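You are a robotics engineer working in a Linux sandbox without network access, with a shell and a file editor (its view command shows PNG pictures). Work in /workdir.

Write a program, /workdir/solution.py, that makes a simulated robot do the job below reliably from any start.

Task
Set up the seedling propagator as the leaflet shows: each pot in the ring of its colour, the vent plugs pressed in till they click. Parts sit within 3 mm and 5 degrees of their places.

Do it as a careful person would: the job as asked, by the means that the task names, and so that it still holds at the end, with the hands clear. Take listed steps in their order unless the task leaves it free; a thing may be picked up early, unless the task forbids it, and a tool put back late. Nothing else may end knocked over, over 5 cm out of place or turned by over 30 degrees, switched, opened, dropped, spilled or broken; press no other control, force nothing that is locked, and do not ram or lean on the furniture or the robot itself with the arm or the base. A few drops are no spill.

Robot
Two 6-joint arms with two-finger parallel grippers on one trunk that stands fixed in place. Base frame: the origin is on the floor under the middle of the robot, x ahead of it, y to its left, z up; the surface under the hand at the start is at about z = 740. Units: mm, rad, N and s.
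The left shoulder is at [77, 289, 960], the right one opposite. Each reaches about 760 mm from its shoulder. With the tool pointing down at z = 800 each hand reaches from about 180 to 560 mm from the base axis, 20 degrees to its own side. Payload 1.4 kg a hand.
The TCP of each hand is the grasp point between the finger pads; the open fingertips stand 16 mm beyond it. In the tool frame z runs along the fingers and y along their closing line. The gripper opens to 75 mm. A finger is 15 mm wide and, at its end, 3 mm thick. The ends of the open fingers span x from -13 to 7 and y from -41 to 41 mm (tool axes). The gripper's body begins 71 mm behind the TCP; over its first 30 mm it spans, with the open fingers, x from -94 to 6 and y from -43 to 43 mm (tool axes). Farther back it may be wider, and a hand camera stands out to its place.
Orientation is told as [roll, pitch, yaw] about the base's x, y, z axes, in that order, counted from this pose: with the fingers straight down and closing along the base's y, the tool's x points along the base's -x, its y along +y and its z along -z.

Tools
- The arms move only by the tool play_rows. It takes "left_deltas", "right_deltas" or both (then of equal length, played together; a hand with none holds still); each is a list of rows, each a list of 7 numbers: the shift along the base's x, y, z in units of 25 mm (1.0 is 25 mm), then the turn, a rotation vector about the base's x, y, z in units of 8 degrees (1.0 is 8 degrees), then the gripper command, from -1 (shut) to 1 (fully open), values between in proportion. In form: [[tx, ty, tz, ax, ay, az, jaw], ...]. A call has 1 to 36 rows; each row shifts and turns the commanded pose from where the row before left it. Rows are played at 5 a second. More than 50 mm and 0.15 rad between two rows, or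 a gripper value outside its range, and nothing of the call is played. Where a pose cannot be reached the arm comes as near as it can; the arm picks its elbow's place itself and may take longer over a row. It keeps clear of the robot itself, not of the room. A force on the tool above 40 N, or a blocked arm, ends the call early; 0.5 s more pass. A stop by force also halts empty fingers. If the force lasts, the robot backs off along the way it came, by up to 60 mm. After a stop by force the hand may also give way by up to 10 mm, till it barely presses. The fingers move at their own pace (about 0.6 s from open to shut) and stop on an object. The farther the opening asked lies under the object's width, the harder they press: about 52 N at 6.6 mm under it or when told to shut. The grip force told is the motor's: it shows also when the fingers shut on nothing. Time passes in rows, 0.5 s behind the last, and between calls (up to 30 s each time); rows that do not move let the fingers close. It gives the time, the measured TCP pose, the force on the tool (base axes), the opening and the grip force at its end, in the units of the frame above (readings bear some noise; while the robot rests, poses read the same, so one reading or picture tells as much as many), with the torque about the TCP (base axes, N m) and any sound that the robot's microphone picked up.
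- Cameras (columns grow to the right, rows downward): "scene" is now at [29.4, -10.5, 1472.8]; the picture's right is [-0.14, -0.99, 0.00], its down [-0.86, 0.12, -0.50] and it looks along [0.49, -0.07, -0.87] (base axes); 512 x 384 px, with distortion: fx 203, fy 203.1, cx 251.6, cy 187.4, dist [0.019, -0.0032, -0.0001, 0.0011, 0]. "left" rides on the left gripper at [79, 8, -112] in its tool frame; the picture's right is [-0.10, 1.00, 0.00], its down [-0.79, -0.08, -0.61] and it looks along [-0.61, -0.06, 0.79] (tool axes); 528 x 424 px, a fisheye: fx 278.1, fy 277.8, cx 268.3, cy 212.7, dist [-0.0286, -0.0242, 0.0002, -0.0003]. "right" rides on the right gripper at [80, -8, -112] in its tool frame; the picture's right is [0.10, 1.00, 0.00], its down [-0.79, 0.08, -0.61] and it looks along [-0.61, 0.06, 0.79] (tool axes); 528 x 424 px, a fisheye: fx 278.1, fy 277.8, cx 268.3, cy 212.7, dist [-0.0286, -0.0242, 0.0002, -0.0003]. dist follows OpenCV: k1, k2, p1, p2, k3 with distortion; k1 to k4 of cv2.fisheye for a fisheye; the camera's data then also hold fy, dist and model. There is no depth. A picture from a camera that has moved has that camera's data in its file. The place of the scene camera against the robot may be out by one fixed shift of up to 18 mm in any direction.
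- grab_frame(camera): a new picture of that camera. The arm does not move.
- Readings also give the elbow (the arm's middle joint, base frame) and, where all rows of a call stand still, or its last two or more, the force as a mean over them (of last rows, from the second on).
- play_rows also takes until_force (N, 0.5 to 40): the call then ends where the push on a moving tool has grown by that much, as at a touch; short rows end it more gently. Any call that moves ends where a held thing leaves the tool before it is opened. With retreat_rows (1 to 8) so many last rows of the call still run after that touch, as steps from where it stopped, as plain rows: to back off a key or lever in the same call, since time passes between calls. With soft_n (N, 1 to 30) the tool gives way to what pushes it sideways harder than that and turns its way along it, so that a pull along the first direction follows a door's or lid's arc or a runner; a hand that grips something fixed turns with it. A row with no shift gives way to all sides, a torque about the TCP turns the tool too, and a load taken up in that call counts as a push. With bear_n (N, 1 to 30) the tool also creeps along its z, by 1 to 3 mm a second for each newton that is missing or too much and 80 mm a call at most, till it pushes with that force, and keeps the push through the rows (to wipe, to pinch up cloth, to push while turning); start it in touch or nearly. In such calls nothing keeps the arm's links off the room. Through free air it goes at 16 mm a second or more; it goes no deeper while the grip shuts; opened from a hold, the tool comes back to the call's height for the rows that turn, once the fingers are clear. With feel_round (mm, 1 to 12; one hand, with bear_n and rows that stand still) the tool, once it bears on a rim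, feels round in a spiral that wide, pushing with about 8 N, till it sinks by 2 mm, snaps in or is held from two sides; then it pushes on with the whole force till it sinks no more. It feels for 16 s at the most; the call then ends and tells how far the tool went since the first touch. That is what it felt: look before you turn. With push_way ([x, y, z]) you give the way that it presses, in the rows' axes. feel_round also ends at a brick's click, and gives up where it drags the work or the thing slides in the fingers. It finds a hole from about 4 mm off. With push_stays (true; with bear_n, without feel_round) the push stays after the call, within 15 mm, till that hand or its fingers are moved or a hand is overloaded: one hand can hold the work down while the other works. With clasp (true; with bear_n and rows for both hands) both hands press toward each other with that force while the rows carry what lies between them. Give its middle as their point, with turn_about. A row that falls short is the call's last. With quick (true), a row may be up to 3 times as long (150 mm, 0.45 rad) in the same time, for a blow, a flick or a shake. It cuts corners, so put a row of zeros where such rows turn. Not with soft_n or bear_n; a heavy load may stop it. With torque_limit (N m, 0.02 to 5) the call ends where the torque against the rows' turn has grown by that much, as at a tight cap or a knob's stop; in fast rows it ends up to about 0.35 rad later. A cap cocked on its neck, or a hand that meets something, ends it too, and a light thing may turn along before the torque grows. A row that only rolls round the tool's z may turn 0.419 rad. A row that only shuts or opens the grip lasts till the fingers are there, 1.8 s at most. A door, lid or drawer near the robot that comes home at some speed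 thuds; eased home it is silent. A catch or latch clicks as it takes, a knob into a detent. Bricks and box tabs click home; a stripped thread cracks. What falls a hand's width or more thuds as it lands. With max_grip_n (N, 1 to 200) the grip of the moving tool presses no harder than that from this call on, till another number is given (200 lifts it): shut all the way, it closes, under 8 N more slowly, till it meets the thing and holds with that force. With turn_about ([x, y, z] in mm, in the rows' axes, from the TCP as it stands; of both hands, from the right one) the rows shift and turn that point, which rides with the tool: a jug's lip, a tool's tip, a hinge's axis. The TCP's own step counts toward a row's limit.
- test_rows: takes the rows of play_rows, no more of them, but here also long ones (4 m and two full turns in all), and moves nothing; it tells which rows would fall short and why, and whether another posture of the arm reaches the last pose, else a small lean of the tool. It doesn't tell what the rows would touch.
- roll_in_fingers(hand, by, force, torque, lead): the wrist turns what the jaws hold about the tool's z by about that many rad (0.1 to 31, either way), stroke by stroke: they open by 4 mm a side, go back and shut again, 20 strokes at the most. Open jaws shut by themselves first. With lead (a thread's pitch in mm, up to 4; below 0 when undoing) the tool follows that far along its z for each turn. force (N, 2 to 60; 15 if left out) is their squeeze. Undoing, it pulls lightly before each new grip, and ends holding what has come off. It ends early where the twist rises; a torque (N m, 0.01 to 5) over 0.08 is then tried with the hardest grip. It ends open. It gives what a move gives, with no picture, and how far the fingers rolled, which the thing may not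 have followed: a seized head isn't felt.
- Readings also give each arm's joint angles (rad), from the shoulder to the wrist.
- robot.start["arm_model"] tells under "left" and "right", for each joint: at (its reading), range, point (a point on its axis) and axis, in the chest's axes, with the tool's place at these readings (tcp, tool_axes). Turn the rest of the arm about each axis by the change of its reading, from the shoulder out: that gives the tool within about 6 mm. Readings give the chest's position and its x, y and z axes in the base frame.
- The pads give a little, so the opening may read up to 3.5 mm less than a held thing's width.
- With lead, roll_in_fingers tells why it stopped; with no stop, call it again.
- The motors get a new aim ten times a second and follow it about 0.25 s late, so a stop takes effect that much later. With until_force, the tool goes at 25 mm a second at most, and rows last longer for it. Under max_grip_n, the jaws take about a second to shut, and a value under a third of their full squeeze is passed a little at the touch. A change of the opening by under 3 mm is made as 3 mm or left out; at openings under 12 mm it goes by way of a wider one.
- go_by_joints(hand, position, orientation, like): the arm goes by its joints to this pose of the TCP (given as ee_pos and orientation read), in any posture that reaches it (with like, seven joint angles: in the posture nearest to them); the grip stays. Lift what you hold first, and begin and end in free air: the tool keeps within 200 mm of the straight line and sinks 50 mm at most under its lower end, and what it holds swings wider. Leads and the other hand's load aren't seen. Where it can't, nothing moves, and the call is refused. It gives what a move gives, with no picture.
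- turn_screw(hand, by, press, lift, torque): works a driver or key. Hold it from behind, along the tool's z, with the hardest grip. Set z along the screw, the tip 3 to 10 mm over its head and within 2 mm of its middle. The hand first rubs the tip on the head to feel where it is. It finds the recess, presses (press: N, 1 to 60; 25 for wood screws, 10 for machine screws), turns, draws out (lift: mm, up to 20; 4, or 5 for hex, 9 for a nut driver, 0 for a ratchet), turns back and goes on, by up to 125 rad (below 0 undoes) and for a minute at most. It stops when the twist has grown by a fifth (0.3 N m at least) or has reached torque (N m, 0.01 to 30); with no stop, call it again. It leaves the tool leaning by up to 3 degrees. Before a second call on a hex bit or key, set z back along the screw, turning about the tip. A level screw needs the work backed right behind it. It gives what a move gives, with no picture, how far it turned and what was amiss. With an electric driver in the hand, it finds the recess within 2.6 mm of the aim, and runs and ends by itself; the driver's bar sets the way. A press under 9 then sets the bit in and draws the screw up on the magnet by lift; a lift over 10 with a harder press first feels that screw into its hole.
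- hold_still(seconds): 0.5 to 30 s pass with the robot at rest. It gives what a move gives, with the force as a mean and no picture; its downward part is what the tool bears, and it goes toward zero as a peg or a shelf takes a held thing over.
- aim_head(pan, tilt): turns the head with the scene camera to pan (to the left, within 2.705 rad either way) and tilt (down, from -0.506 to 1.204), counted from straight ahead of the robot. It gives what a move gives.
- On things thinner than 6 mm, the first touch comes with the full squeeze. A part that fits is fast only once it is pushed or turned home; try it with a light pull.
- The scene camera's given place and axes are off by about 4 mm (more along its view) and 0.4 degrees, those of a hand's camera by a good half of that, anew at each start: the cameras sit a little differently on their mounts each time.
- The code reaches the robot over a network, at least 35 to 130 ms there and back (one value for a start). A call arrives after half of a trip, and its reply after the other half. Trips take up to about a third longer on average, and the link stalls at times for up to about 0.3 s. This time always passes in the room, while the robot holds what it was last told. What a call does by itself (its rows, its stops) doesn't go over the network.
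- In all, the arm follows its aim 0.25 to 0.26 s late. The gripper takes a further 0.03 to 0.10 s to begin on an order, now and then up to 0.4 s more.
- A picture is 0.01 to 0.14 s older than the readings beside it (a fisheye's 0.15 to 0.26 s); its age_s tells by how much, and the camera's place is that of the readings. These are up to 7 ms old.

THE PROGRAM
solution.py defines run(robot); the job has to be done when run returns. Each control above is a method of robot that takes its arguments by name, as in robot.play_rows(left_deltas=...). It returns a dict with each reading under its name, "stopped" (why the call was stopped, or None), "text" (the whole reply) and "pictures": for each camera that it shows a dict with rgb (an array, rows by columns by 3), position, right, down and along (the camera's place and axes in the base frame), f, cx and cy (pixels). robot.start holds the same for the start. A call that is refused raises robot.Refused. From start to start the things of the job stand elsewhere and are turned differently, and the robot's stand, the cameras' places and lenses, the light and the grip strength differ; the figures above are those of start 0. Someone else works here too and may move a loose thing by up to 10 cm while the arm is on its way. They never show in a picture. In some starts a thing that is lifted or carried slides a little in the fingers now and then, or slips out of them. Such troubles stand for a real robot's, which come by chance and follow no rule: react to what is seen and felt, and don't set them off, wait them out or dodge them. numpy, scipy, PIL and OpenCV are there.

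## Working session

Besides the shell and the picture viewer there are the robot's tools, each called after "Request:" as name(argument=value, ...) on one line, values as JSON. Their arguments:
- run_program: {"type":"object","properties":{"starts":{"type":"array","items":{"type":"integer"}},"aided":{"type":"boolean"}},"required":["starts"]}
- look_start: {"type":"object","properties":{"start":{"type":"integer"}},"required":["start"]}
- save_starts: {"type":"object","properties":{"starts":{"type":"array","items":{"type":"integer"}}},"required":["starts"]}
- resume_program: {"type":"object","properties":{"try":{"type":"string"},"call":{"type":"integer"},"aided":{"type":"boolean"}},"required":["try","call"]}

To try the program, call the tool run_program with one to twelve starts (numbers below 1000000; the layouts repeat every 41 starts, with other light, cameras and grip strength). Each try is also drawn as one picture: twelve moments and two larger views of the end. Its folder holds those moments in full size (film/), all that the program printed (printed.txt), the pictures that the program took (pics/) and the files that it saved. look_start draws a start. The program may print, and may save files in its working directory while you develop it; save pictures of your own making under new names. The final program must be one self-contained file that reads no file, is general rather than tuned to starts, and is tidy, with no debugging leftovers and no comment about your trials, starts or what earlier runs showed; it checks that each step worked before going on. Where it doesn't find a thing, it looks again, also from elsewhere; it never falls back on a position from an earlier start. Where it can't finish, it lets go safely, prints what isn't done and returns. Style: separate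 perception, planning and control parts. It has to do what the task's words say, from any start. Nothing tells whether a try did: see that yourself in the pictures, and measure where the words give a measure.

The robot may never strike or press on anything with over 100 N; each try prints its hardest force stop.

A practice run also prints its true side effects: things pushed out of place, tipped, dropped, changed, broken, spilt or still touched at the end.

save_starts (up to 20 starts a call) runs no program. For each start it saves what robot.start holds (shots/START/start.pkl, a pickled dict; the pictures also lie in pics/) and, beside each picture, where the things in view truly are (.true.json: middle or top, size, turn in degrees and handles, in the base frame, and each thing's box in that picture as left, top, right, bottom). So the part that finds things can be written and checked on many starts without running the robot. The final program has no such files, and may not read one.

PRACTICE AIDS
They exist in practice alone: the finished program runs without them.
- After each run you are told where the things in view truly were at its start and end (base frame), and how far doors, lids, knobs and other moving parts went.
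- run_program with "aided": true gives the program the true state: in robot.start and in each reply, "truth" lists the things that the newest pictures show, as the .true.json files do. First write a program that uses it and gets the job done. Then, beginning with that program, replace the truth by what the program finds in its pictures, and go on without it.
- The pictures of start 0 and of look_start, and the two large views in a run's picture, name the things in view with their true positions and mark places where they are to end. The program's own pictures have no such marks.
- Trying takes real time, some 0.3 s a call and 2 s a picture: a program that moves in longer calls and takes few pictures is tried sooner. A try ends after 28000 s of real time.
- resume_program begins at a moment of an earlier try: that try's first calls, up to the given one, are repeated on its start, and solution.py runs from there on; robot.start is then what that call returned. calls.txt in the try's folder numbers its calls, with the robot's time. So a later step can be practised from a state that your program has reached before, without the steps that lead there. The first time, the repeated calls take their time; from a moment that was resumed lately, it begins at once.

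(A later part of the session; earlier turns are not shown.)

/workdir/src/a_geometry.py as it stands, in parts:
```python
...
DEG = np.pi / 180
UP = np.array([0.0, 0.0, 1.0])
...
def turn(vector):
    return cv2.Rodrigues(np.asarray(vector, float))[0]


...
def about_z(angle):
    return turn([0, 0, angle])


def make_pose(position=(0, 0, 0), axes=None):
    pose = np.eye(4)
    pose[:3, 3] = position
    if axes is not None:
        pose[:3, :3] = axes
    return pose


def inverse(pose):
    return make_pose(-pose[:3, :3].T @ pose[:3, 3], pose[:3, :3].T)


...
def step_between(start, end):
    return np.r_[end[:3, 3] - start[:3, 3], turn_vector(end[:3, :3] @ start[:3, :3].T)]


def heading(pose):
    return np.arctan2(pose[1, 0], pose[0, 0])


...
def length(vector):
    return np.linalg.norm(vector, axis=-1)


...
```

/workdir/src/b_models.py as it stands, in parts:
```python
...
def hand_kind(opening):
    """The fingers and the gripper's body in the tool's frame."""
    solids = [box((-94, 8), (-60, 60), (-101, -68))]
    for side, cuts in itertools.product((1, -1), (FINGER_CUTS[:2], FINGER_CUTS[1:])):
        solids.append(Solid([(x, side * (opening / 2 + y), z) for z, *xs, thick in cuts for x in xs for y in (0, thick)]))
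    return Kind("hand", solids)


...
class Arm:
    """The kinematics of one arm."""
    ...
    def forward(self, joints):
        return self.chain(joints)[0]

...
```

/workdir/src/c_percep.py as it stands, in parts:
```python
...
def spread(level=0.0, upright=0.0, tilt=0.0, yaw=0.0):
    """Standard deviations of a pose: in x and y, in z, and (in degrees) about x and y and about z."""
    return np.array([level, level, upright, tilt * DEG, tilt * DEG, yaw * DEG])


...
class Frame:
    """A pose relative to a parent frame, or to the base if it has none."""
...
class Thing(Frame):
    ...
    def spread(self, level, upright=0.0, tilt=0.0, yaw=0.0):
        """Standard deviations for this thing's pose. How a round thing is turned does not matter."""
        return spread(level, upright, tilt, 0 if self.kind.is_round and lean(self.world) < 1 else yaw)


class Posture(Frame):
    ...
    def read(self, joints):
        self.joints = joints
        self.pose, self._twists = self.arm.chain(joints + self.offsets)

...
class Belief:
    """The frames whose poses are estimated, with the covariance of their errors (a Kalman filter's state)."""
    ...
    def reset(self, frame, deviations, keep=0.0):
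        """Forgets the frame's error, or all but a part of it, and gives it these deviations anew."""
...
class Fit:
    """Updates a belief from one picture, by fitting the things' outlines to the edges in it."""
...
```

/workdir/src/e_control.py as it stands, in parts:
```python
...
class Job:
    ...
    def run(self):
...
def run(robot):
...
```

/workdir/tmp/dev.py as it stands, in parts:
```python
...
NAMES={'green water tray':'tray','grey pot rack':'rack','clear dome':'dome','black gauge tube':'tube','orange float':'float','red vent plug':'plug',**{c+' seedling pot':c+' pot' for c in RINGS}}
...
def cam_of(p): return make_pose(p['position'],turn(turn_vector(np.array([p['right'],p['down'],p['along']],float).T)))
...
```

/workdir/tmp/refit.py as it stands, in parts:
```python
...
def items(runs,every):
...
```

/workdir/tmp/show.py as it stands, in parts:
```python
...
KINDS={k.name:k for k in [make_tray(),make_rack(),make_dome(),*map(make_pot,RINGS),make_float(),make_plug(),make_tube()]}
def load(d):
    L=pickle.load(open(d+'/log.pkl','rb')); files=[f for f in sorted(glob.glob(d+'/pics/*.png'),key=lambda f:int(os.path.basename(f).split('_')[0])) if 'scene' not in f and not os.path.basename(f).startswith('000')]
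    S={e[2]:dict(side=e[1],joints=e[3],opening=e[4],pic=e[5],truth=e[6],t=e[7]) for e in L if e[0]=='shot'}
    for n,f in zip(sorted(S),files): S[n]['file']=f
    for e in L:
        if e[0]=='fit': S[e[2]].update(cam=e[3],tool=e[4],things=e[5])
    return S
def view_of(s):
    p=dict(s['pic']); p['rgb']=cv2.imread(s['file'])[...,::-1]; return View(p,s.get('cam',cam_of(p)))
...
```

```bash
cd /workdir && awk '$1>=100' runs/018_start14/dbg.txt | cut -c1-190 | head -40; echo; awk '$1>=885 && $1<975' runs/018_start22/dbg.txt | cut -c1-190; echo; awk '$1>=630 && $1<700' runs/018_start17/dbg.txt | grep -v lower | cut -c1-190
```

```text
 102.2    lower 8.15 [-0.2 -1.4 -8.4][-0.2  0.   0. ] [ 0.9  1.  -2.3]
 103.4    lower 4.65 [-0.3  0.4 -5.9][-0.1  0.2  0.1] [ 0.5  0.2 -1.9]
 104.6    lower 1.15 [ 0.1  0.2 -1.1][-0.3  0.5 -0. ] [ 2.   1.4 -1.7]
 105.7    lower -2.35 [1.  0.9 0.3][0.3 0.  0.1] [-0.8 -0.4 -0.8]
 106.9    lower -4 [ 0.9  1.5 -0. ][0.2 0.1 0.1] [1.1 2.5 1.3]
 106.9   #17 m8 tray 309/0.90 e[ 0.3 -1.9  0.8]y-0.2t0.2/0
 111.0   #18 m3 tray 367/0.87 e[-0.5 -2.2  0.6]y-0.2t0.2/0
 111.0 released [ 0.2  2.2 -0.6][ 0.2 -0.1  0.2] fault 2.75
 111.0 MOVE rack right w 7 tilt 35 cost 3.36 from [ 734. -270.  740.] to [ 532. -144.  745.] cpu 37
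 117.1   #19 m2 rack 431/0.09 e[ 0.8 -5.2 -0. ]y-0.6t0.0/0 tray 34/0.25 e[-0.5 -2.2  0.6]y-0.2t0.2/0
 117.1 MISHAP the rack is not where it was
 117.1 SEARCH rack
 120.5   #20 m1 rack 295/0.10 e[ 0.8 -5.2 -0. ]y-0.6t0.0/0 BAD tray:0.17 dome:0.10
 125.4   #21 m1 rack 303/0.80 e[-0.2 -5.  -0. ]y-0.6t0.0/0
 125.4 SEARCH dome
 136.5   #22 m3 dome 377/0.86 e[ 1.8 -0.3 -0. ]y-0.5t0.0/0
 136.5 MOVE rack right w 7 tilt 35 cost 5.28 from [ 733. -270.  740.] to [ 532. -144.  745.] cpu 39
 147.9   #23 m3 rack 435/0.09 e[-0.  -5.1 -0. ]y-0.6t0.0/0 tray 49/0.28 e[-0.5 -2.2  0.6]y-0.2t0.2/0
 147.9 MISHAP the rack is not where it was
 147.9 SEARCH rack
 152.4   #24 m2 rack 296/0.09 e[-0.  -5.1 -0. ]y-0.6t0.0/0 BAD tray:0.17 dome:0.15
 152.4 relocated rack [ 668.9 -294.9  740. ]
 152.4 SEARCH tray
 156.5   #25 m1 tray 445/0.96 e[ 0.4 -2.3  0.5]y-0.0t0.2/0
 156.5 MOVE rack right w 7 tilt 35 cost 7.51 from [ 733. -269.  740.] to [ 533. -144.  744.] cpu 40
 161.2   #26 m1 rack 426/0.09 e[ 0.4 -3.9  0. ]y-0.7t0.0/0 tray 77/0.30 e[ 0.4 -2.3  0.5]y-0.0t0.2/0
 161.2 MISHAP the rack is not where it was
 161.2 SEARCH rack
 165.6   #27 m2 rack 285/0.20 e[ 0.1 -4.1  0. ]y-0.7t0.0/0
 165.6 relocated rack [ 732.8 -271.   740. ]
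 165.6 MOVE rack right w 7 tilt 35 cost 8.67 from [ 733. -271.  740.] to [ 533. -144.  744.] cpu 41
 169.4   #28 m1 rack 426/0.02 e[-0.2 -6.   0. ]y-0.8t0.0/0 tray 23/0.09 e[-0.2 -2.2  0.4]y-0.1t0.2/0
 169.4 MISHAP the rack is not where it was
 169.4 SEARCH rack
 172.7   #29 m1 rack 289/0.76 e[ 0.4 -5.9  0. ]y-0.6t0.0/0
 172.7 MOVE rack right w 7 tilt 35 cost 11.15 from [ 733. -271.  740.] to [ 533. -144.  744.] cpu 42
 176.1   #30 m1 rack 427/0.02 e[ 0.4 -5.9  0. ]y-0.6t0.0/0 tray 31/0.08 e[ 0.  -2.2  0.4]y-0.1t0.2/0
 176.1 MISHAP the rack is not where it was
 176.1 SEARCH rack
 179.4   #31 m1 rack 302/0.77 e[-0.2 -6.1  0. ]y-0.7t0.0/0

 886.6 TEXT ['heard: snap']
 886.6 pressed 12 [ 0.2 -0.3 11.9] True
 891.9   #153 m8 plug 103/1.00 e[ 4.  -0.4 -0.1]t0.5/0 dome 306/0.84 e[ 2.9 -1.3  0.3]y-0.9t0.4/0
 891.9 released [-0.6  0.1  0.5][ 0.  -0.3  0. ] fault 0.9
 891.9 DONE plug
 891.9 MOVE plug right w 28 tilt 50 cost 9.11 from [672. -23. 740.] to [ 499. -304.  740.] cpu 103
 907.9   #154 m3 plug 88/0.95 e[ 2.5 -0.6 -0. ]t0.0/0
 913.2   #155 m3 plug 95/0.39 e[ 2.5 -0.6 -0. ]t0.0/0
 916.1   #156 m2 plug 96/0.22 e[ 2.5 -0.6 -0. ]t0.0/0
 916.1 MISHAP the plug is not where it was
 916.1 SEARCH plug
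 932.8   #157 m3 plug 26/0.88 e[ 2.4 -1.5 -0. ]t0.0/0
 932.8 MOVE plug right w 28 tilt 50 cost 10.49 from [673. -21. 740.] to [ 499. -304.  740.] cpu 105
 949.0   #158 m3 plug 88/0.85 e[ 4.9 -0.8 -0. ]t0.0/0
 953.2   #159 m2 plug 95/0.29 e[ 4.9 -0.8 -0. ]t0.0/0
 953.2 MISHAP the plug is not where it was
 953.2 SEARCH plug
 969.7   #160 m3 plug 26/0.90 e[ 3.  -1.5 -0. ]t0.0/0
 969.7 MOVE plug right w 28 tilt 50 cost 12.44 from [674. -22. 740.] to [ 499. -304.  740.] cpu 106

 633.9   #114 m2 rack 169/0.82 e[ 0.3 -1.1 -0. ]y0.4t0.1/0
 633.9 MOVE dome left w 13 tilt 40 cost 4.92 from [447. 162. 740.] to [608.   9. 766.] cpu 74
 645.9   #115 m3 dome 365/0.89 e[-0.2 -1.1  0. ]y-0.3t0.0/0 tray 54/0.95 e[ 1.6 -1.2  0. ]y0.2t0.0/0
 647.8   #116 m1 dome 393/0.89 e[-0.3 -1.1  0. ]y-0.3t0.0/0 tray 44/0.97 e[ 1.7 -1.4  0. ]y0.3t0.0/0
 649.8   #117 m1 dome 413/0.70 e[-0.4 -1.1  0. ]y-0.3t0.0/0 tray 28/0.93 e[ 1.9 -1.4  0. ]y0.3t0.0/0
 649.8 grasp miss [ 0.1 -0.1  0.6][-0.1 -0.2  0. ]
 651.3 closed 13.4 13
 651.3   #118 m1 dome 403/0.75 e[-0.7 -0.9  0.1]y-0.2t0.2/0 tray 31/0.92 e[ 1.9 -1.4  0. ]y0.3t0.0/0
 653.1   #119 m1 dome 403/0.78 e[-0.8 -1.1  0.7]y-0.3t0.8/1 tray 17/0.88 e[ 1.9 -1.4  0. ]y0.3t0.0/0
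 653.1    refit 403/0.78/t1 403/0.78/t1 False
 657.9   #120 m1 dome 403/0.83 e[-0.1 -1.5  0.7]y0.1t1.4/1 tray 0/0.00 e[ 1.6 -0.6  0. ]y0.2t0.0/0
 657.9 MISHAP the tray is not where it was
 664.8   #121 m2 dome 403/0.82 e[-2.1 -1.5  1.1]y0.0t0.9/0 tray 0/0.00 e[ 1.2 -0.6  0. ]y0.2t0.0/0
 671.1   #122 m5 dome 403/0.81 e[-3.1 -1.9  1.4]y-0.2t0.2/0 tray 5/0.00 e[ 0.8 -0.6  0. ]y0.1t0.0/0
 675.2   #123 m3 dome 368/0.87 e[-2.  -1.8  0.7]y-0.4t0.2/0 tray 28/0.84 e[ 0.1 -1.2  0. ]y0.1t0.0/0
 675.2 released [-0.   1.9 -0.7][ 0.  -0.2  0.4] fault 2.44
 675.2 SEARCH tray
 688.5   #124 m3 tray 99/0.96 e[-0.2  1.3  0. ]y0.2t0.0/0
 688.5 MOVE dome left w 13 tilt 40 cost 5.11 from [432. -54. 741.] to [607.  11. 766.] cpu 78
```

View /workdir/runs/018_start12/film.png

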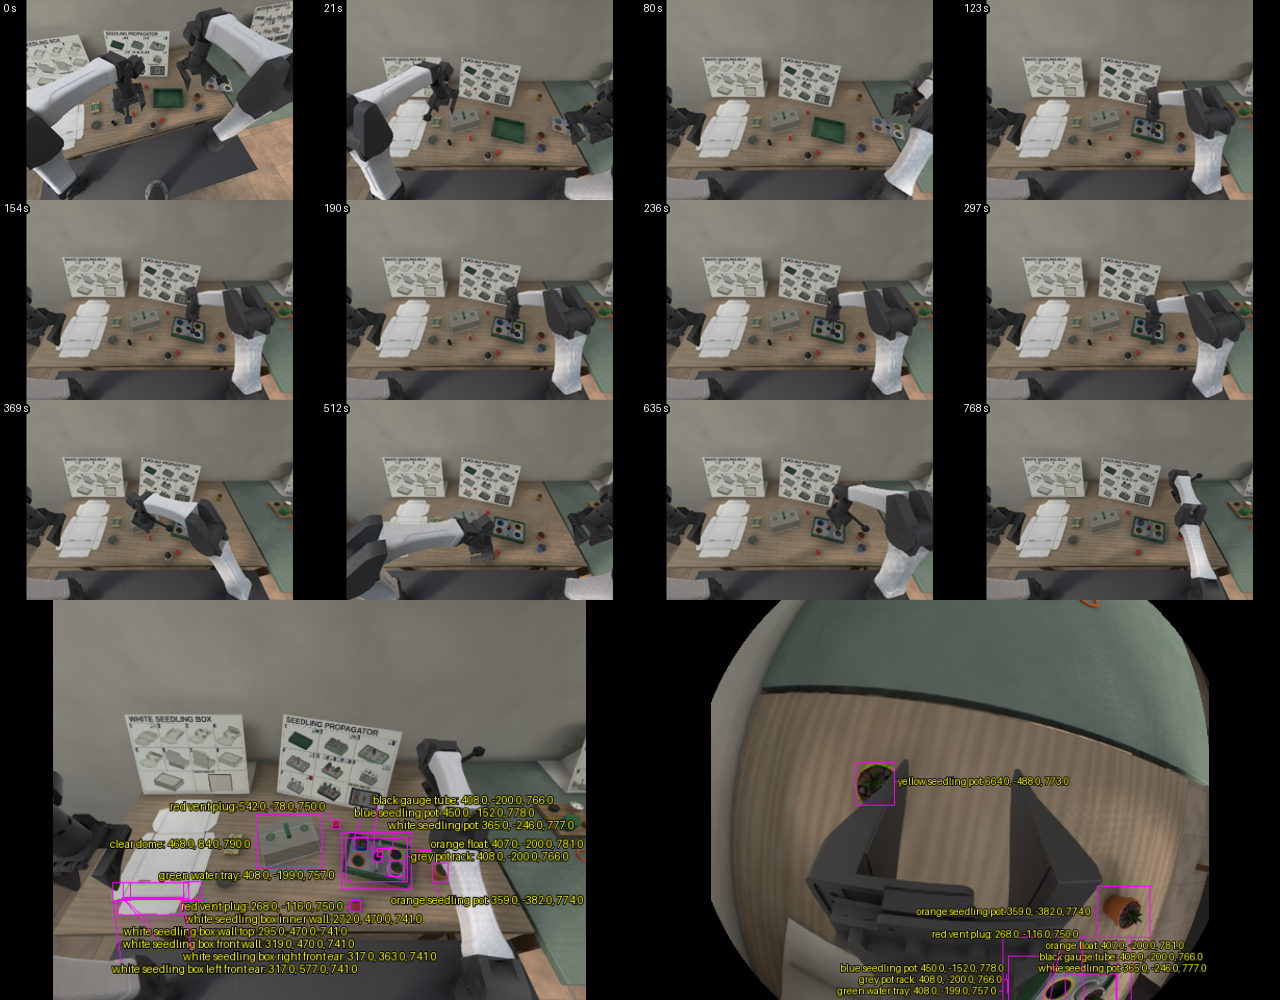

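```bash
cd /workdir && export OMP_NUM_THREADS=1 OPENBLAS_NUM_THREADS=1 && awk '$1>=415 && $1<530' runs/018_start12/dbg.txt | grep -v "lower\|TEXT" | cut -c1-170 | head -50; python - <<'E'
import pickle,numpy as np
np.set_printoptions(precision=3,suppress=True,linewidth=200)
L=pickle.load(open('runs/018_start12/log.pkl','rb'))
for e in L:
    if e[0]=='play' and 419<e[-1]<480 and len(e[2]): print(round(e[-1],1),e[1][0],len(e[2]),'cmd',e[2][-1],'q',e[3],'mid',e[4],e[5].round())
E
python tmp/show.py 018_start14 1.2 3 19 20 23 && cp tmp/m.png tmp/m1.png && python tmp/show.py 018_start22 1.2 3 154 155 156 && python -c "
import cv2,numpy as np
a=cv2.imread('/workdir/tmp/m1.png');b=cv2.imread('/workdir/tmp/m.png');cv2.imwrite('/workdir/tmp/m.png',np.vstack([a,b]))"
```

```text
 418.6   #81 m3 float 26/0.85 e[ 0.6 -0.9 -1. ]t0.6/0 tube 21/0.86 e[ 0.3 -1.3 -0.1]t0.1/0
 418.6 released [-0.7 -0.5  0.9][-0.4  0.6  0. ] fault 1.27
 418.6 DONE float
 418.6 MOVE yellow pot right w 42 tilt 35 cost 2.76 from [ 668. -479.  740.] to [ 420. -262.  744.] cpu 59
 427.2   #82 m2 yellow pot 76/0.82 e[ 5.7 -4.3  1. ]t0.0/0 rack 0/0.00 e[-0.1 -1.2 -0.1]y-0.1t0.1/0
 429.4   #83 m1 yellow pot 101/0.73 e[ 4.9 -4.3  1. ]t0.0/0 rack 0/0.00 e[-0.2 -1.2 -0.1]y-0.1t0.1/0
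 431.3   #84 m1 yellow pot 109/0.80 e[ 5.6 -4.3  1. ]t0.0/0 rack 0/0.00 e[-0.2 -1.2 -0.1]y-0.2t0.1/0
 439.1 grasp miss [3.5 0.3 6.7][-0.1 -0.6  0.2]
 439.1 closed 60.4 42
 440.1 MISHAP the fingers missed the yellow pot
 440.1 SEARCH yellow pot
 445.3   #85 m9 yellow pot 44/0.03 e[ 5.6 -4.3  1. ]t0.0/0
 450.1   #86 m1 yellow pot 47/0.77 e[ 2.8 -2.8  1. ]t0.0/0
 450.1 MOVE yellow pot right w 42 tilt 35 cost 4.26 from [ 672. -481.  740.] to [ 420. -262.  744.] cpu 61
 456.2 STOPPED stopped in row 18 (right hand): the arm was blocked; the commanded pose is now the measured one [-3.2  0.5 -1.6] 60.0
 456.2 MISHAP the right arm was stopped (stopped in row 18 (right hand): the arm was blocked; the commanded pose is now the measured one)
 456.2 MOVE yellow pot right w 42 tilt 35 cost 4.61 from [ 672. -481.  740.] to [ 420. -262.  744.] cpu 62
 458.5 STOPPED stopped in row 3 (right hand): the arm was blocked; the commanded pose is now the measured one [ 2.4 -1.1  0.3] 60.0
 458.5 MISHAP the right arm was stopped (stopped in row 3 (right hand): the arm was blocked; the commanded pose is now the measured one)
 458.5 MOVE yellow pot right w 42 tilt 40 cost 5.79 from [ 672. -481.  740.] to [ 420. -262.  744.] cpu 63
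 462.2 STOPPED stopped in row 8 (right hand): the arm was blocked; the commanded pose is now the measured one [ 4.1 -1.3  0. ] 60.0
 462.2 MISHAP the right arm was stopped (stopped in row 8 (right hand): the arm was blocked; the commanded pose is now the measured one)
 462.2 MOVE yellow pot right w 42 tilt 40 cost 5.79 from [ 672. -481.  740.] to [ 420. -262.  744.] cpu 65
 466.2 STOPPED stopped in row 2 (right hand): the arm was blocked; the commanded pose is now the measured one [-2.3  0.1 -1. ] 60.0
 466.2 MISHAP the right arm was stopped (stopped in row 2 (right hand): the arm was blocked; the commanded pose is now the measured one)
 466.2 MOVE white pot right w 42 tilt 10 cost 0.42 from [244. -58. 740.] to [ 368. -248.  744.] cpu 67
 475.9   #87 m7 white pot 125/0.93 e[-1.4 -0.8  1. ]t0.0/0 rack 67/1.00 e[-0.7 -1.3 -0.2]y-0.2t0.1/0
 479.9   #88 m2 white pot 157/0.93 e[-1.1 -0.7  1. ]t0.0/0 rack 12/1.00 e[-0.6 -1.1 -0.2]y-0.3t0.1/0
 488.1   #89 m6 white pot 170/0.87 e[-1.  -0.7  1. ]t0.0/0 rack 3/0.00 e[-0.5 -1.2 -0.2]y-0.3t0.1/0
 496.0 grasp miss [5.1 2.3 0.2][ 0.1 -0.2 -0.6]
 496.0 closed 60.0 42
 497.0 MISHAP the fingers missed the white pot
 497.0 SEARCH white pot
 512.0   #90 m10 white pot 105/0.95 e[-0.9  0.4  1. ]t0.0/0
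 512.0 MOVE white pot right w 42 tilt 0 cost 0.52 from [244. -58. 740.] to [ 368. -248.  744.] cpu 70
 526.9   #91 m3 white pot 130/0.93 e[-1.5 -0.1  1. ]t0.0/0 rack 208/0.98 e[-0.3 -1.2 -0.2]y-0.4t0.1/0
420.9 r 3 cmd [ 0.319  0.314  1.849  0.702  1.518 -0.401] q [ 0.319  0.337  1.852  0.7    1.518 -0.403] mid [-0.    -0.001  0.001 -0.     0.     0.002] [-0.  0. -0.]
427.2 r 27 cmd [-0.298  1.121  0.571  0.739  1.581  0.044] q [-0.29   1.173  0.538  0.778  1.578  0.04 ] mid [-0.    -0.002  0.003 -0.002  0.     0.002] [ 3. -1. -1.]
429.4 r 5 cmd [-0.301  1.233  0.608  0.598  1.57   0.036] q [-0.297  1.23   0.593  0.606  1.571  0.038] mid [-0.002 -0.014  0.012 -0.014 -0.001  0.001] [-1.  0.  0.]
431.3 r 4 cmd [-0.302  1.181  0.757  0.471  1.581  0.039] q [-0.297  1.21   0.742  0.482  1.58   0.04 ] mid [-0.002 -0.015  0.01  -0.009  0.001  0.001] [ 4. -0. -1.]
432.8 r 2 cmd [-0.295  1.236  0.719  0.498  1.573  0.034] q [-0.295  1.222  0.723  0.492  1.576  0.038] mid [-0.002 -0.013  0.009 -0.008 -0.001  0.001] [-3.  1.  0.]
434.0 r 2 cmd [-0.297  1.212  0.752  0.473  1.584  0.034] q [-0.297  1.234  0.742  0.48   1.58   0.037] mid [-0.002 -0.01   0.007 -0.005  0.     0.001] [ 2.  0. -0.]
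435.3 r 2 cmd [-0.295  1.224  0.707  0.509  1.574  0.038] q [-0.293  1.223  0.714  0.499  1.578  0.038] mid [-0.002 -0.01   0.005 -0.003 -0.     0.001] [-3.  0. -0.]
436.5 r 2 cmd [-0.301  1.213  0.746  0.48   1.584  0.034] q [-0.298  1.232  0.738  0.482  1.58   0.037] mid [-0.003 -0.01   0.003 -0.     0.     0.001] [ 5. -1. -1.]
437.9 r 2 cmd [-0.295  1.222  0.709  0.51   1.574  0.038] q [-0.295  1.223  0.714  0.499  1.578  0.038] mid [-0.002 -0.01   0.002  0.002 -0.     0.001] [ 2. -1.  0.]
439.1 r 2 cmd [-0.298  1.213  0.745  0.483  1.584  0.034] q [-0.297  1.23   0.742  0.487  1.581  0.038] mid [-0.003 -0.01   0.002  0.003  0.     0.001] [ 1. -0.  0.]
442.8 r 9 cmd [-0.3    1.24   0.381  0.842  1.58   0.038] q [-0.297  1.248  0.456  0.845  1.581  0.038] mid [-0.003 -0.01  -0.001  0.003 -0.001  0.   ] [-16.   5.  -4.]
445.3 r 8 cmd [-0.239  0.846  0.932  0.799  1.721  0.329] q [-0.241  0.901  0.904  0.834  1.717  0.325] mid [-0.003 -0.017 -0.027 -0.002 -0.001  0.   ] [ 5. -2.  0.]
450.1 r 18 cmd [-0.571  0.896  0.983  0.72   0.913 -0.874] q [-0.564  0.908  0.977  0.719  0.927 -0.862] mid [-0.002 -0.025 -0.008 -0.013 -0.001  0.   ] [-0.  1. -1.]
456.2 r 17 cmd [-0.267  1.222  0.376  0.834  1.75   0.273] q [-0.272  1.251  0.499  0.841  1.742  0.267] mid [-0.003 -0.027 -0.006 -0.005 -0.004 -0.003] [-3.  0. -2.]
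458.5 r 6 cmd [-0.275  1.17   0.376  0.98   1.738  0.264] q [-0.274  1.237  0.564  0.883  1.742  0.265] mid [-0.003 -0.027 -0.006 -0.005 -0.004 -0.003] [ 2. -1.  0.]
462.2 r 7 cmd [-0.277  1.16   0.376  1.083  1.738  0.262] q [-0.274  1.175  0.539  1.096  1.744  0.264] mid [-0.003 -0.027 -0.006 -0.005 -0.004 -0.003] [ 4. -1.  0.]
465.3 r 4 cmd [-0.277  1.149  0.376  1.22   1.74   0.261] q [-0.276  1.103  0.515  1.194  1.74   0.264] mid [-0.003 -0.027 -0.006 -0.005 -0.004 -0.003] [-18.   5.  -6.]
466.2 r 15 cmd [-0.368  1.16   0.548  0.736  1.209 -0.452] q [-0.276  1.148  0.553  1.22   1.742  0.264] mid [-0.003 -0.027 -0.006 -0.005 -0.004 -0.003] [-2.  0. -1.]
469.2 r 3 cmd [-0.279  1.184  0.376  1.333  1.738  0.261] q [-0.278  1.133  0.464  1.22   1.74   0.264] mid [-0.003 -0.027 -0.006 -0.005 -0.004 -0.003] [-7.  1. -4.]
475.9 r 29 cmd [ 1.005  0.125  2.081  0.651  1.501 -0.505] q [ 1.051  0.147  2.044  0.709  1.546 -0.461] mid [-0.003 -0.027 -0.006 -0.005 -0.004 -0.003] [2. 1. 0.]
478.7 r 8 cmd [ 0.981  0.287  2.189  0.418  1.474 -0.521] q [ 1.037  0.278  2.159  0.476  1.525 -0.475] mid [-0.021 -0.017  0.008 -0.024 -0.018 -0.018] [-0.  1. -0.]
479.9 r 2 cmd [ 0.968  0.264  2.203  0.398  1.463 -0.532] q [ 1.023  0.276  2.173  0.457  1.515 -0.489] mid [-0.034 -0.014  0.014 -0.035 -0.029 -0.028] [1. 2. 0.]
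```

View /workdir/tmp/m.png

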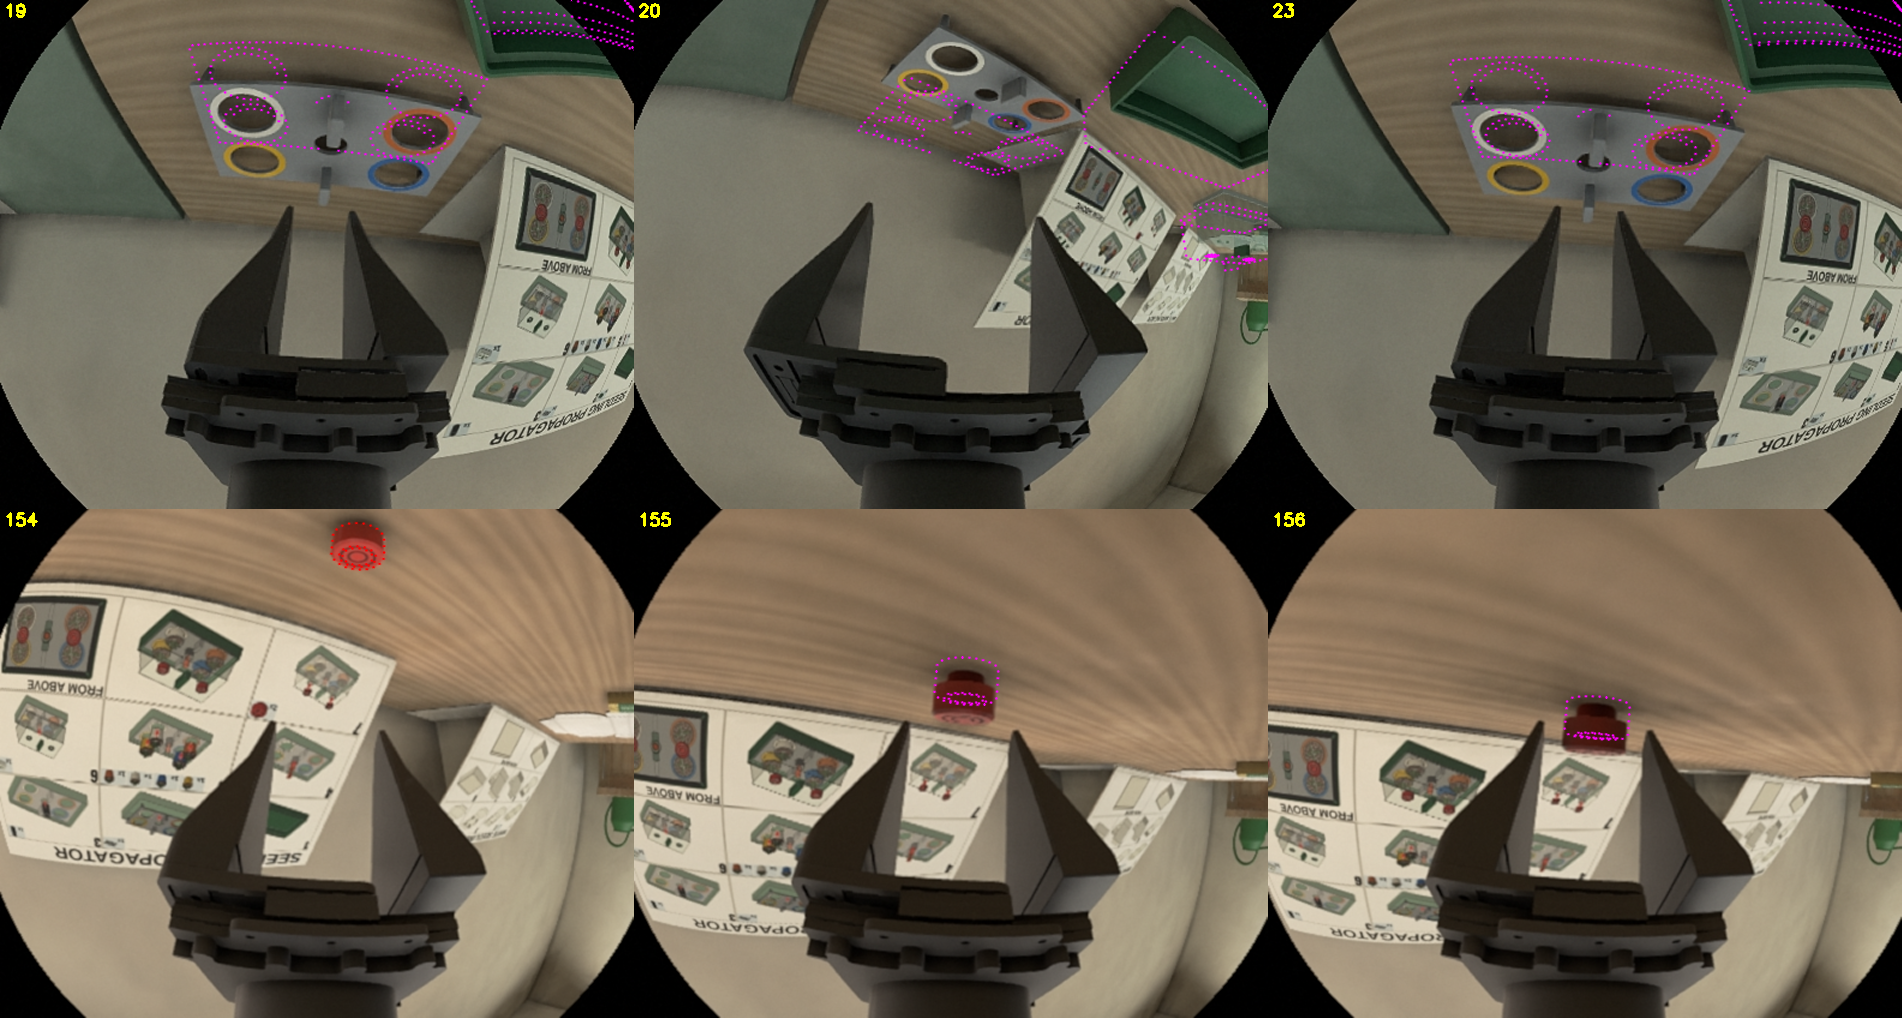

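```bash
cd /workdir && export OMP_NUM_THREADS=1 OPENBLAS_NUM_THREADS=1 && cat > tmp/late.py <<'E'
__name__='x'; exec(open('/workdir/tmp/show.py').read())
np.set_printoptions(precision=3)
for d in sys.argv[2:]:
    S=load('runs/'+d); mount={}
    for n,s in S.items():
        A=Arm(s['side']); T=A.forward(s['joints']); C=cam_of(s['pic']); m=inverse(T)@C
        mount.setdefault(s['side'],m); e=step_between(mount[s['side']],m)
        if length(e[:3])>float(sys.argv[1]) or length(e[3:])>float(sys.argv[1])/100: print(d,n,s['side'][0],s['t'],e[:3].round(1),(e[3:]/DEG).round(1),s['joints'],s['pic'].get('age_s'))
E
python tmp/late.py 1.0 018_start14 018_start22 018_start26 018_start12 018_start13| head -60; python - <<'E'
import pickle
s=pickle.load(open('/workdir/shots/14/start.pkl','rb'))
for j in s['arm_model']['right']['joints'] if 'joints' in s['arm_model']['right'] else [s['arm_model']['right']]: print(j)
E
```

```text
018_start14 20 r 120.5 [-0.1  0.2  1. ] [-0.1  0.1  0.1] [-0.199  0.625  1.482  0.33   1.098 -0.518] 0.221
018_start14 22 l 136.5 [-0.7 -0.2  0.7] [0. 0. 0.] [-0.023  0.401  1.644  0.696  1.346 -0.478] 0.185
018_start14 27 r 165.6 [1.3 0.9 0.9] [-0.2  0.3  0.2] [-0.19   0.628  1.504  0.309  1.093 -0.517] 0.229
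018_start14 29 r 172.7 [1.7 1.5 1.2] [-0.2  0.4  0.2] [-0.201  0.642  1.539  0.325  1.084 -0.52 ] 0.25
018_start14 30 r 176.1 [ 1.6 -0.6  0.3] [0.1 0.6 0. ] [0.058 1.25  0.367 0.86  1.621 0.103] 0.233
018_start14 31 r 179.4 [1.5 1.  0.5] [-0.2  0.3  0.3] [-0.197  0.634  1.518  0.316  1.091 -0.522] 0.249
018_start14 32 r 182.8 [1.4 0.4 0.9] [-0.   0.4  0. ] [0.059 1.223 0.452 0.824 1.62  0.113] 0.239
018_start14 33 r 186.1 [-0.2 -0.2  1.1] [-0.  0. -0.] [-0.197  0.654  1.508  0.339  1.086 -0.518] 0.252
018_start14 34 r 190.0 [1.5 0.3 1. ] [0.  0.4 0.1] [0.059 1.246 0.393 0.852 1.625 0.108] 0.226
018_start14 35 r 193.2 [0.9 0.6 0.8] [-0.1  0.2  0.2] [-0.194  0.646  1.499  0.328  1.093 -0.522] 0.229
018_start22 19 r 116.2 [-0.5 -0.9  0.8] [ 0.2 -0.  -0.1] [0.105 1.232 0.428 1.07  1.95  0.634] 0.206
018_start22 20 r 121.1 [-1.3 -0.3  0.1] [-0.  -0.2 -0.1] [0.094 0.787 1.133 0.84  1.599 0.093] 0.212
018_start22 23 r 151.1 [0.9 0.9 0.8] [-0.1  0.2  0.2] [-0.113  1.21   0.494  0.993  0.904 -0.887] 0.193
018_start22 25 r 161.0 [-1.  -0.2  0.4] [ 0.1 -0.1 -0.1] [-0.105  1.229  0.784  0.731  0.904 -0.89 ] 0.192
018_start22 27 r 165.7 [-0.9  0.1 -0.4] [ 0.1  0.  -0. ] [-0.106  1.215  0.738  0.806  0.904 -0.89 ] 0.216
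018_start22 28 r 170.0 [-1.  -0.   0.7] [ 0.1  0.  -0.1] [-0.145  0.696  1.681  0.161  1.108 -0.513] 0.208
018_start22 30 r 184.2 [-1.2 -0.3  0.2] [ 0.1 -0.1 -0.2] [-0.15   0.71   1.669  0.124  1.112 -0.508] 0.213
018_start22 32 r 208.9 [-1.2 -0.4 -0.6] [ 0.3 -0.5 -0. ] [-0.042  1.264  0.311  1.414  1.44  -0.538] 0.208
018_start22 33 r 213.8 [ 0.9 -0.   0.4] [-0.   0.2 -0.2] [ 0.005  0.737  1.285  0.754  1.578 -0.003] 0.201
018_start22 39 r 245.7 [-0.9  0.2  0.5] [ 0.1 -0.  -0.1] [-0.058  1.012  1.03   0.866  1.382 -0.543] 0.202
018_start22 64 r 370.7 [-0.9 -0.3 -0.4] [ 0.1 -0.1  0. ] [ 0.393  0.508  1.836  0.461  1.503 -0.126] 0.191
018_start22 84 r 504.8 [-1.2 -0.  -0.1] [-0.  -0.2  0. ] [0.382 0.92  0.939 0.976 1.721 0.347] 0.218
018_start22 104 r 612.4 [-1.1 -0.   0.1] [ 0.1 -0.1 -0.1] [ 0.548  0.187  2.37  -0.059  1.571  0.023] 0.217
018_start22 107 r 628.9 [-0.9  0.1  0.5] [ 0.  -0.  -0.1] [ 0.536  0.372  2.412 -0.33   1.559  0.014] 0.193
018_start22 156 r 916.1 [-0.9 -0.4  0.5] [ 0.1 -0.1 -0.1] [ 0.408  1.386  0.656  0.278  1.47  -0.072] 0.21
018_start22 158 r 949.0 [-2.4 -0.   0.2] [ 0.1 -0.4 -0.1] [0.45  1.351 0.36  0.613 1.71  0.117] 0.191
018_start22 166 r 1034.1 [-0.9 -0.5  0.3] [ 0.2 -0.1 -0. ] [0.454 1.398 0.639 0.3   1.705 0.126] 0.209
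018_start22 168 r 1067.2 [-1.4  0.3  0.5] [ 0.1 -0.2 -0.1] [ 0.407  1.349  0.335  0.656  1.473 -0.084] 0.209
018_start22 171 r 1105.7 [-1.1  0.5 -0. ] [ 0.1 -0.1 -0.1] [0.45  1.367 0.298 0.679 1.688 0.129] 0.217
018_start22 174 r 1144.6 [ 1.5 -0.   0.9] [ 0.   0.4 -0.1] [ 0.405  1.337  0.356  0.625  1.47  -0.08 ] 0.204
018_start22 177 r 1182.0 [ 2.5 -0.7  0.6] [ 0.2  0.7 -0.1] [0.452 1.365 0.304 0.665 1.691 0.133] 0.203
018_start22 179 r 1189.1 [-0.2 -0.9  0.5] [ 0.2  0.1 -0.1] [0.456 1.382 0.675 0.267 1.705 0.126] 0.215
018_start26 19 r 109.5 [-0.9  0.6  0. ] [-0.  -0.   0.1] [-0.26   1.185  0.621  0.628  2.11   0.527] 0.176
018_start26 21 r 115.4 [-1.  -0.1  0.5] [ 0.1 -0.   0. ] [-0.265  1.306  0.77   0.347  2.11   0.527] 0.181
018_start26 25 r 133.9 [-1.2  0.2  0. ] [-0.  -0.1 -0. ] [-0.262  1.304  0.773  0.346  2.107  0.524] 0.154
018_start26 29 r 151.9 [-0.6  0.9 -0.1] [-0.1 -0.  -0. ] [-0.264  1.299  0.77   0.349  2.107  0.525] 0.17
018_start12 82 r 427.2 [-3.5 -0.2 -1.2] [-0.1 -0.7  0.1] [-0.29   1.173  0.538  0.778  1.578  0.04 ] 0.22
018_start12 86 r 450.1 [-1.1  0.1  0.4] [ 0. -0. -0.] [-0.564  0.908  0.977  0.719  0.927 -0.862] 0.25
018_start12 90 l 512.0 [-0.6  0.4  0.8] [0.  0.2 0.1] [ 1.009  0.209  2.023  0.539  1.361 -0.513] 0.171
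018_start12 119 r 747.6 [ 1.  -0.1  0.1] [0.1 0.1 0.2] [-0.052  1.281  0.606  0.881  2.339 -1.948] 0.232
018_start13 37 r 214.2 [-1.4 -0.   0.5] [ 0.1 -0.   0.2] [0.473 0.721 1.497 0.853 2.014 1.415] 0.194
018_start13 79 r 435.6 [ 0.7 -1.   1.1] [0.1 0.1 0.1] [0.339 1.084 0.911 0.972 1.63  0.494] 0.208
018_start13 81 r 447.0 [-1.2 -0.4 -0. ] [ 0.  -0.2  0.1] [-0.077  1.196  0.609  0.445  1.684  0.115] 0.199
018_start13 96 r 514.2 [ 0.7 -0.3 -0.8] [0.1 0.  0.1] [ 0.452  0.592  1.817  0.641  1.375 -1.201] 0.203
018_start13 99 r 533.5 [-0.7 -0.7  0.6] [ 0.  -0.1  0.1] [0.73  1.216 0.606 0.318 2.018 0.288] 0.197
018_start13 100 r 538.0 [ 0.1 -0.9  0.7] [0.1 0.  0. ] [0.728 1.237 0.648 0.265 2.012 0.297] 0.207
018_start13 103 r 549.1 [-2.1 -0.8  0.4] [ 0.1 -0.1  0.1] [0.728 1.237 0.702 0.236 2.016 0.298] 0.218
018_start13 131 l 708.4 [ 2.4 -0.   0.4] [-0.   0.4  0. ] [ 0.469  1.272  0.407  0.789  1.513 -0.066] 0.203
018_start13 133 l 718.4 [ 0.8  1.  -0. ] [-0.1  0.  -0.1] [ 0.456  1.398  0.532  0.548  1.499 -0.082] 0.215
018_start13 134 l 723.8 [-0.5  0.9 -0.6] [-0.1 -0.1  0. ] [ 0.459  1.379  0.552  0.555  1.499 -0.08 ] 0.214
018_start13 135 l 725.6 [ 0.7  0.7 -0.4] [-0.1  0.   0. ] [ 0.459  1.36   0.501  0.632  1.499 -0.08 ] 0.217
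018_start13 139 r 764.6 [ 1.7 -0.5  1.5] [0.  0.5 0. ] [0.616 1.307 0.227 1.171 1.571 0.082] 0.189
{'at': [0.5236, 0.24225, 0.0, 1.62438, 1.2706, 1.56172, 0.52255], 'range': [[-2.58309, 3.01942], [-1.53589, 2.05949], [0.0, 0.0], [0.03491, 3.05433], [-1.53589, 1.53589], [0.03491, 3.10669], [-2.05949, 2.05949]], 'point': [[60.0, -300.0, -40.9], [77.3, -290.0, 0.0], [77.3, -290.0, 0.0], [132.2, -258.3, 256.3], [350.3, -132.4, 242.2], [384.8, -112.5, 168.4], [350.5, -131.9, 132.9]], 'axis': [[0.0, 0.0, 1.0], [-0.5, 0.866, 0.0], [0.0, 0.0, 0.0], [-0.5, 0.866, 0.0], [-0.5, 0.866, 0.0], [-0.866, -0.5, -0.0043], [-0.0009, 0.01, -1.0]], 'slides': [False, False, False, False, False, False, False], 'tcp': [306.4, -130.6, 2.0], 'tool_axes': [[-1.0, -0.0012, 0.0009], [-0.0011, 1.0, 0.01], [-0.0009, 0.01, -1.0]]}
```

```bash
cd /workdir && export OMP_NUM_THREADS=1 OPENBLAS_NUM_THREADS=1 && cat > tmp/truecam.py <<'E'
# true camera pose of shots, from the parts' true poses; prints the error of the reading and of the estimate
__name__='x'; exec(open('/workdir/tmp/show.py').read())
np.set_printoptions(precision=3)
def true_things(s):
    out=[]
    for t in s['truth']:
        nm=NAMES.get(t['name'])
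        if nm and t['tilt']<1:
            K=KINDS[nm]; h={'tray':17,'rack':22,'dome':50,'tube':22,'float':33,'plug':10,'yellow pot':33,'white pot':33}.get(nm,34)
            yaw=t['yaw']*DEG
            est=[T for n,T,*_ in s['things'] if n==nm]
            if nm=='rack' and est and np.cos(heading(est[0])-yaw)<0: yaw+=np.pi
            out.append(Thing(K,pose=make_pose(np.array(t['centre'])-h*UP,about_z(yaw))))
    return out
def solve(s,wide):
    v=view_of(s); ths=true_things(s); best=None
    for p,q in (itertools.product((0,-4,4,-8,8),(0,-4,4)) if wide else [(0,0)]):
        C=s['cam']@make_pose([0,0,-100])@make_pose(axes=turn([p*DEG,q*DEG,0]))@make_pose([0,0,100])
        cam=Frame(pose=C); b=Belief(); b.reset(cam,spread(8,8,2,2)); hand=Thing(hand_kind(round(s['opening'])),cam,inverse(s['cam'])@s['tool'])
        tr=Fit(v,cam,b,ths,ths+[hand]).run(); ev=sum(k.evidence for k in tr.values() if k.good)
        if best is None or ev>best[0]: best=(ev,cam.pose,np.sqrt(np.diag(b.covariance)))
    return best
if len(sys.argv)>2:
    S=load('runs/'+sys.argv[1])
    for n in map(int,sys.argv[2:]):
        s=S[n]
        if 'cam' not in s: continue
        ev,C,sd=solve(s,True); A=Arm(s['side']); R=cam_of(s['pic']); m=inverse(A.forward(s['joints']))@R
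        f=lambda e:f"{e[:3].round(0)}{(e[3:]/DEG).round(1)}"
        print(n,s['side'][0],s['joints'].round(2),'ev %.0f'%ev,'true-read',f(step_between(R,C)),'est-read',f(step_between(R,s['cam'])))
E
python tmp/truecam.py 018_start14 $(seq 11 31)
```

```text
11 r [ 0.66  1.19  0.44  1.36  1.36 -0.99] ev 381 true-read [ 6. -8. -4.][-1.6  1.5  2.2] est-read [  7. -10.  -3.][-1.4  1.7  1.9]
12 r [ 0.66  1.15  0.73  1.08  1.34 -1.  ] ev 350 true-read [10. -6.  0.][-1.4  1.1  2.2] est-read [10. -8.  0.][-1.2  1.2  1.9]
13 r [ 0.66  1.15  0.86  0.97  1.34 -1.  ] ev 261 true-read [ 9. -5.  0.][-1.5  1.1  2.4] est-read [ 9. -7. -0.][-1.2  1.2  2.1]
14 r [ 0.65  1.15  0.86  0.96  1.34 -1.  ] ev 284 true-read [ 9. -4. -1.][-1.4  1.2  2.5] est-read [ 9. -7. -1.][-1.3  1.2  2.1]
15 r [ 0.66  1.14  0.83  1.04  1.34 -1.  ] ev 124 true-read [ 9. -4. -4.][-1.1  1.   2.4] est-read [10. -6. -3.][-1.2  1.1  2.2]
16 r [0.53 0.85 1.3  0.69 1.54 0.05] ev 169 true-read [ 4. -7.  0.][-1.4  1.4  2.9] est-read [ 3. -9.  2.][-1.5  1.5  2.4]
17 r [0.52 0.92 1.32 0.6  1.58 0.04] ev 275 true-read [ 4. -8.  2.][-1.5  1.9  2.5] est-read [ 3. -9.  2.][-1.5  1.5  2.1]
18 r [0.52 0.84 1.27 0.69 1.6  0.04] ev 378 true-read [ 4. -7.  2.][-1.6  1.7  2.6] est-read [ 3. -9.  2.][-1.6  1.5  2.1]
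19 r [0.06 1.24 0.38 0.84 1.64 0.11] ev 225 true-read [-13.  -5. -15.][-1.1  5.2  2.9] est-read [-2. -5. -4.][-1.5  2.2  1.8]
20 r [-0.2   0.62  1.48  0.33  1.1  -0.52] ev 233 true-read [22. -5. 15.][-1.1 -3.3  2.1] est-read [ 2. -6. -4.][-0.8  1.4  1.6]
21 r [0.32 0.7  1.38 0.44 2.13 0.71] ev 224 true-read [-3. -7. -1.][-2.1  2.8  2.2] est-read [-3. -8. -2.][-2.2  2.6  1.5]
22 l [-0.02  0.4   1.64  0.7   1.35 -0.48] ev 347 true-read [-4.  1.  3.][0.9 1.9 0.1] est-read [-1.  3.  3.][ 0.7  2.  -0.3]
23 r [0.06 1.25 0.38 0.86 1.63 0.12] ev 220 true-read [-14.  -9. -14.][-1.   5.3  2.7] est-read [-3. -8. -2.][-1.5  2.   1.7]
24 r [-0.19  0.63  1.5   0.32  1.09 -0.52] ev 230 true-read [19. -4. 12.][-1.  -2.8  2. ] est-read [ 1. -8. -3.][-0.8  1.3  1.4]
25 r [ 0.19  0.56  1.49  0.76  1.24 -0.76] ev 495 true-read [ 4. -5. -1.][-0.3  0.9  1.9] est-read [ 4. -8.  0.][-0.3  1.   1.8]
26 r [0.07 1.26 0.37 0.88 1.62 0.11] ev 168 true-read [-12. -10. -17.][-0.5  6.1  3.8] est-read [-2. -8. -0.][-1.2  1.7  1.7]
27 r [-0.19  0.63  1.5   0.31  1.09 -0.52] ev 233 true-read [21. -5. 13.][-1.  -2.7  2.1] est-read [16. -9. 16.][-1.2 -2.6  1.5]
28 r [0.06 1.23 0.44 0.83 1.62 0.11] ev 212 true-read [-13.  -8. -17.][-1.1  6.2  2.6] est-read [ 6. -7. 13.][-0.9 -1.4  1.7]
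29 r [-0.2   0.64  1.54  0.32  1.08 -0.52] ev 219 true-read [ 8. -3.  1.][-0.4 -0.3  2.2] est-read [ 6. -7.  4.][-0.6  0.1  1.7]
30 r [0.06 1.25 0.37 0.86 1.62 0.1 ] ev 212 true-read [-17.  -9. -24.][-1.1  7.4  2.6] est-read [ 2. -6.  5.][-1.   0.4  1.8]
31 r [-0.2   0.63  1.52  0.32  1.09 -0.52] ev 216 true-read [19. -5. 10.][-0.9 -2.2  2.1] est-read [15. -9. 14.][-1.1 -2.   1.5]
```

```bash
cd /workdir && export OMP_NUM_THREADS=1 OPENBLAS_NUM_THREADS=1 && python - <<'E'
import pickle,numpy as np
np.set_printoptions(precision=2,suppress=True,linewidth=200)
L=pickle.load(open('runs/018_start14/log.pkl','rb')); t0=0
for e in L:
    if e[0]=='play':
        if 111<e[-1]<126 and len(e[2]): print(round(e[-1],1),'dt',round(e[-1]-t0,1),e[1][0],len(e[2]),'q',e[3],'\n j2',e[2][:,1],'\n j3',e[2][:,2],'\n j4',e[2][:,3])
        t0=e[-1]
E
python tmp/truecam.py 018_start22 154 155 156 157 158 159; python tmp/truecam.py 018_start12 82 83 84 85 86
```

```text
113.3 dt 2.3 r 6 q [0.52 0.78 1.15 0.85 1.61 0.04] 
 j2 [0.81 0.8  0.79 0.78 0.77 0.76] 
 j3 [1.24 1.23 1.21 1.19 1.16 1.14] 
 j4 [0.72 0.75 0.77 0.8  0.83 0.86]
117.1 dt 3.8 r 15 q [0.06 1.24 0.38 0.84 1.64 0.11] 
 j2 [0.78 0.8  0.82 0.85 0.88 0.92 0.97 1.02 1.07 1.12 1.16 1.19 1.22 1.23 1.24] 
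 j3 [1.15 1.13 1.1  1.06 0.99 0.92 0.84 0.75 0.67 0.59 0.52 0.46 0.42 0.39 0.38] 
 j4 [0.85 0.85 0.85 0.84 0.84 0.84 0.84 0.84 0.84 0.84 0.84 0.84 0.84 0.84 0.84]
120.5 dt 3.4 r 11 q [-0.2   0.62  1.48  0.33  1.1  -0.52] 
 j2 [1.23 1.18 1.14 1.07 0.99 0.9  0.81 0.72 0.66 0.62 0.6 ] 
 j3 [0.38 0.43 0.51 0.63 0.79 0.96 1.13 1.28 1.41 1.48 1.51] 
 j4 [0.84 0.81 0.78 0.72 0.65 0.57 0.49 0.42 0.37 0.33 0.32]
125.4 dt 4.9 r 18 q [0.32 0.7  1.38 0.44 2.13 0.71] 
 j2 [0.62 0.64 0.64 0.64 0.65 0.65 0.66 0.67 0.67 0.68 0.69 0.69 0.7  0.71 0.71 0.71 0.72 0.72] 
 j3 [1.49 1.48 1.48 1.47 1.47 1.46 1.45 1.44 1.43 1.42 1.41 1.4  1.39 1.38 1.37 1.37 1.37 1.36] 
 j4 [0.33 0.33 0.34 0.34 0.35 0.36 0.36 0.37 0.39 0.4  0.41 0.42 0.43 0.43 0.44 0.45 0.45 0.45]
154 r [ 0.4   1.33  0.38  0.6   1.47 -0.08] ev 53 true-read [-9. -1.  6.][ 1.3 -3.3 -2.4] est-read [-3. -3.  5.][ 0.8 -3.5 -0.5]
155 r [ 0.41  1.37  0.61  0.35  1.47 -0.08] ev 12 true-read [-13.  -1.  -8.][ 2.6 -5.6 -2.6] est-read [-3. -3.  4.][ 0.8 -3.5 -0.5]
156 r [ 0.41  1.39  0.66  0.28  1.47 -0.07] ev 0 true-read [-7. -3.  5.][-0.7 -1.6 -0.4] est-read [-3. -3.  4.][ 0.7 -3.4 -0.6]
157 l [ 0.46  0.69  1.46  0.24  1.51 -0.04] ev 85 true-read [-7. -3.  1.][-0.3 -2.2  0.6] est-read [-3. -3. -0.][-0.6 -2.1  0.4]
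158 r [0.45 1.35 0.36 0.61 1.71 0.12] ev 44 true-read [-8. -9.  1.][ 0.6 -2.4  2.1] est-read [-6. -4. -0.][ 0.7 -2.6 -0.5]
159 r [0.45 1.41 0.53 0.39 1.7  0.12] ev 13 true-read [-11.  -2.  -9.][ 1.6 -6.7 -0.1] est-read [-5. -3.  2.][ 0.8 -3.1 -0.5]
82 r [-0.29  1.17  0.54  0.78  1.58  0.04] ev 38 true-read [ -7.   7. -14.][0.8 6.1 2.4] est-read [ -2.  -1. -14.][0.5 6.2 3.9]
83 r [-0.3   1.23  0.59  0.61  1.57  0.04] ev 39 true-read [-3.  1. -6.][0.1 5.2 4.3] est-read [ 2. -2. -6.][0.1 5.2 3.8]
84 r [-0.3   1.21  0.74  0.48  1.58  0.04] ev 52 true-read [-5.  1. -6.][0.1 3.9 4.2] est-read [ 2. -2. -4.][0.1 4.8 3.7]
85 r [-0.24  0.9   0.9   0.83  1.72  0.32] ev 22 true-read [ 6. -7. 22.][-1.6  0.7  5.8] est-read [ 2. -2. -2.][0.7 5.1 3.8]
86 r [-0.56  0.91  0.98  0.72  0.93 -0.86] ev 46 true-read [10.  6. -9.][1.8 2.2 3. ] est-read [10.  2. -7.][1.7 2.  3.2]
```

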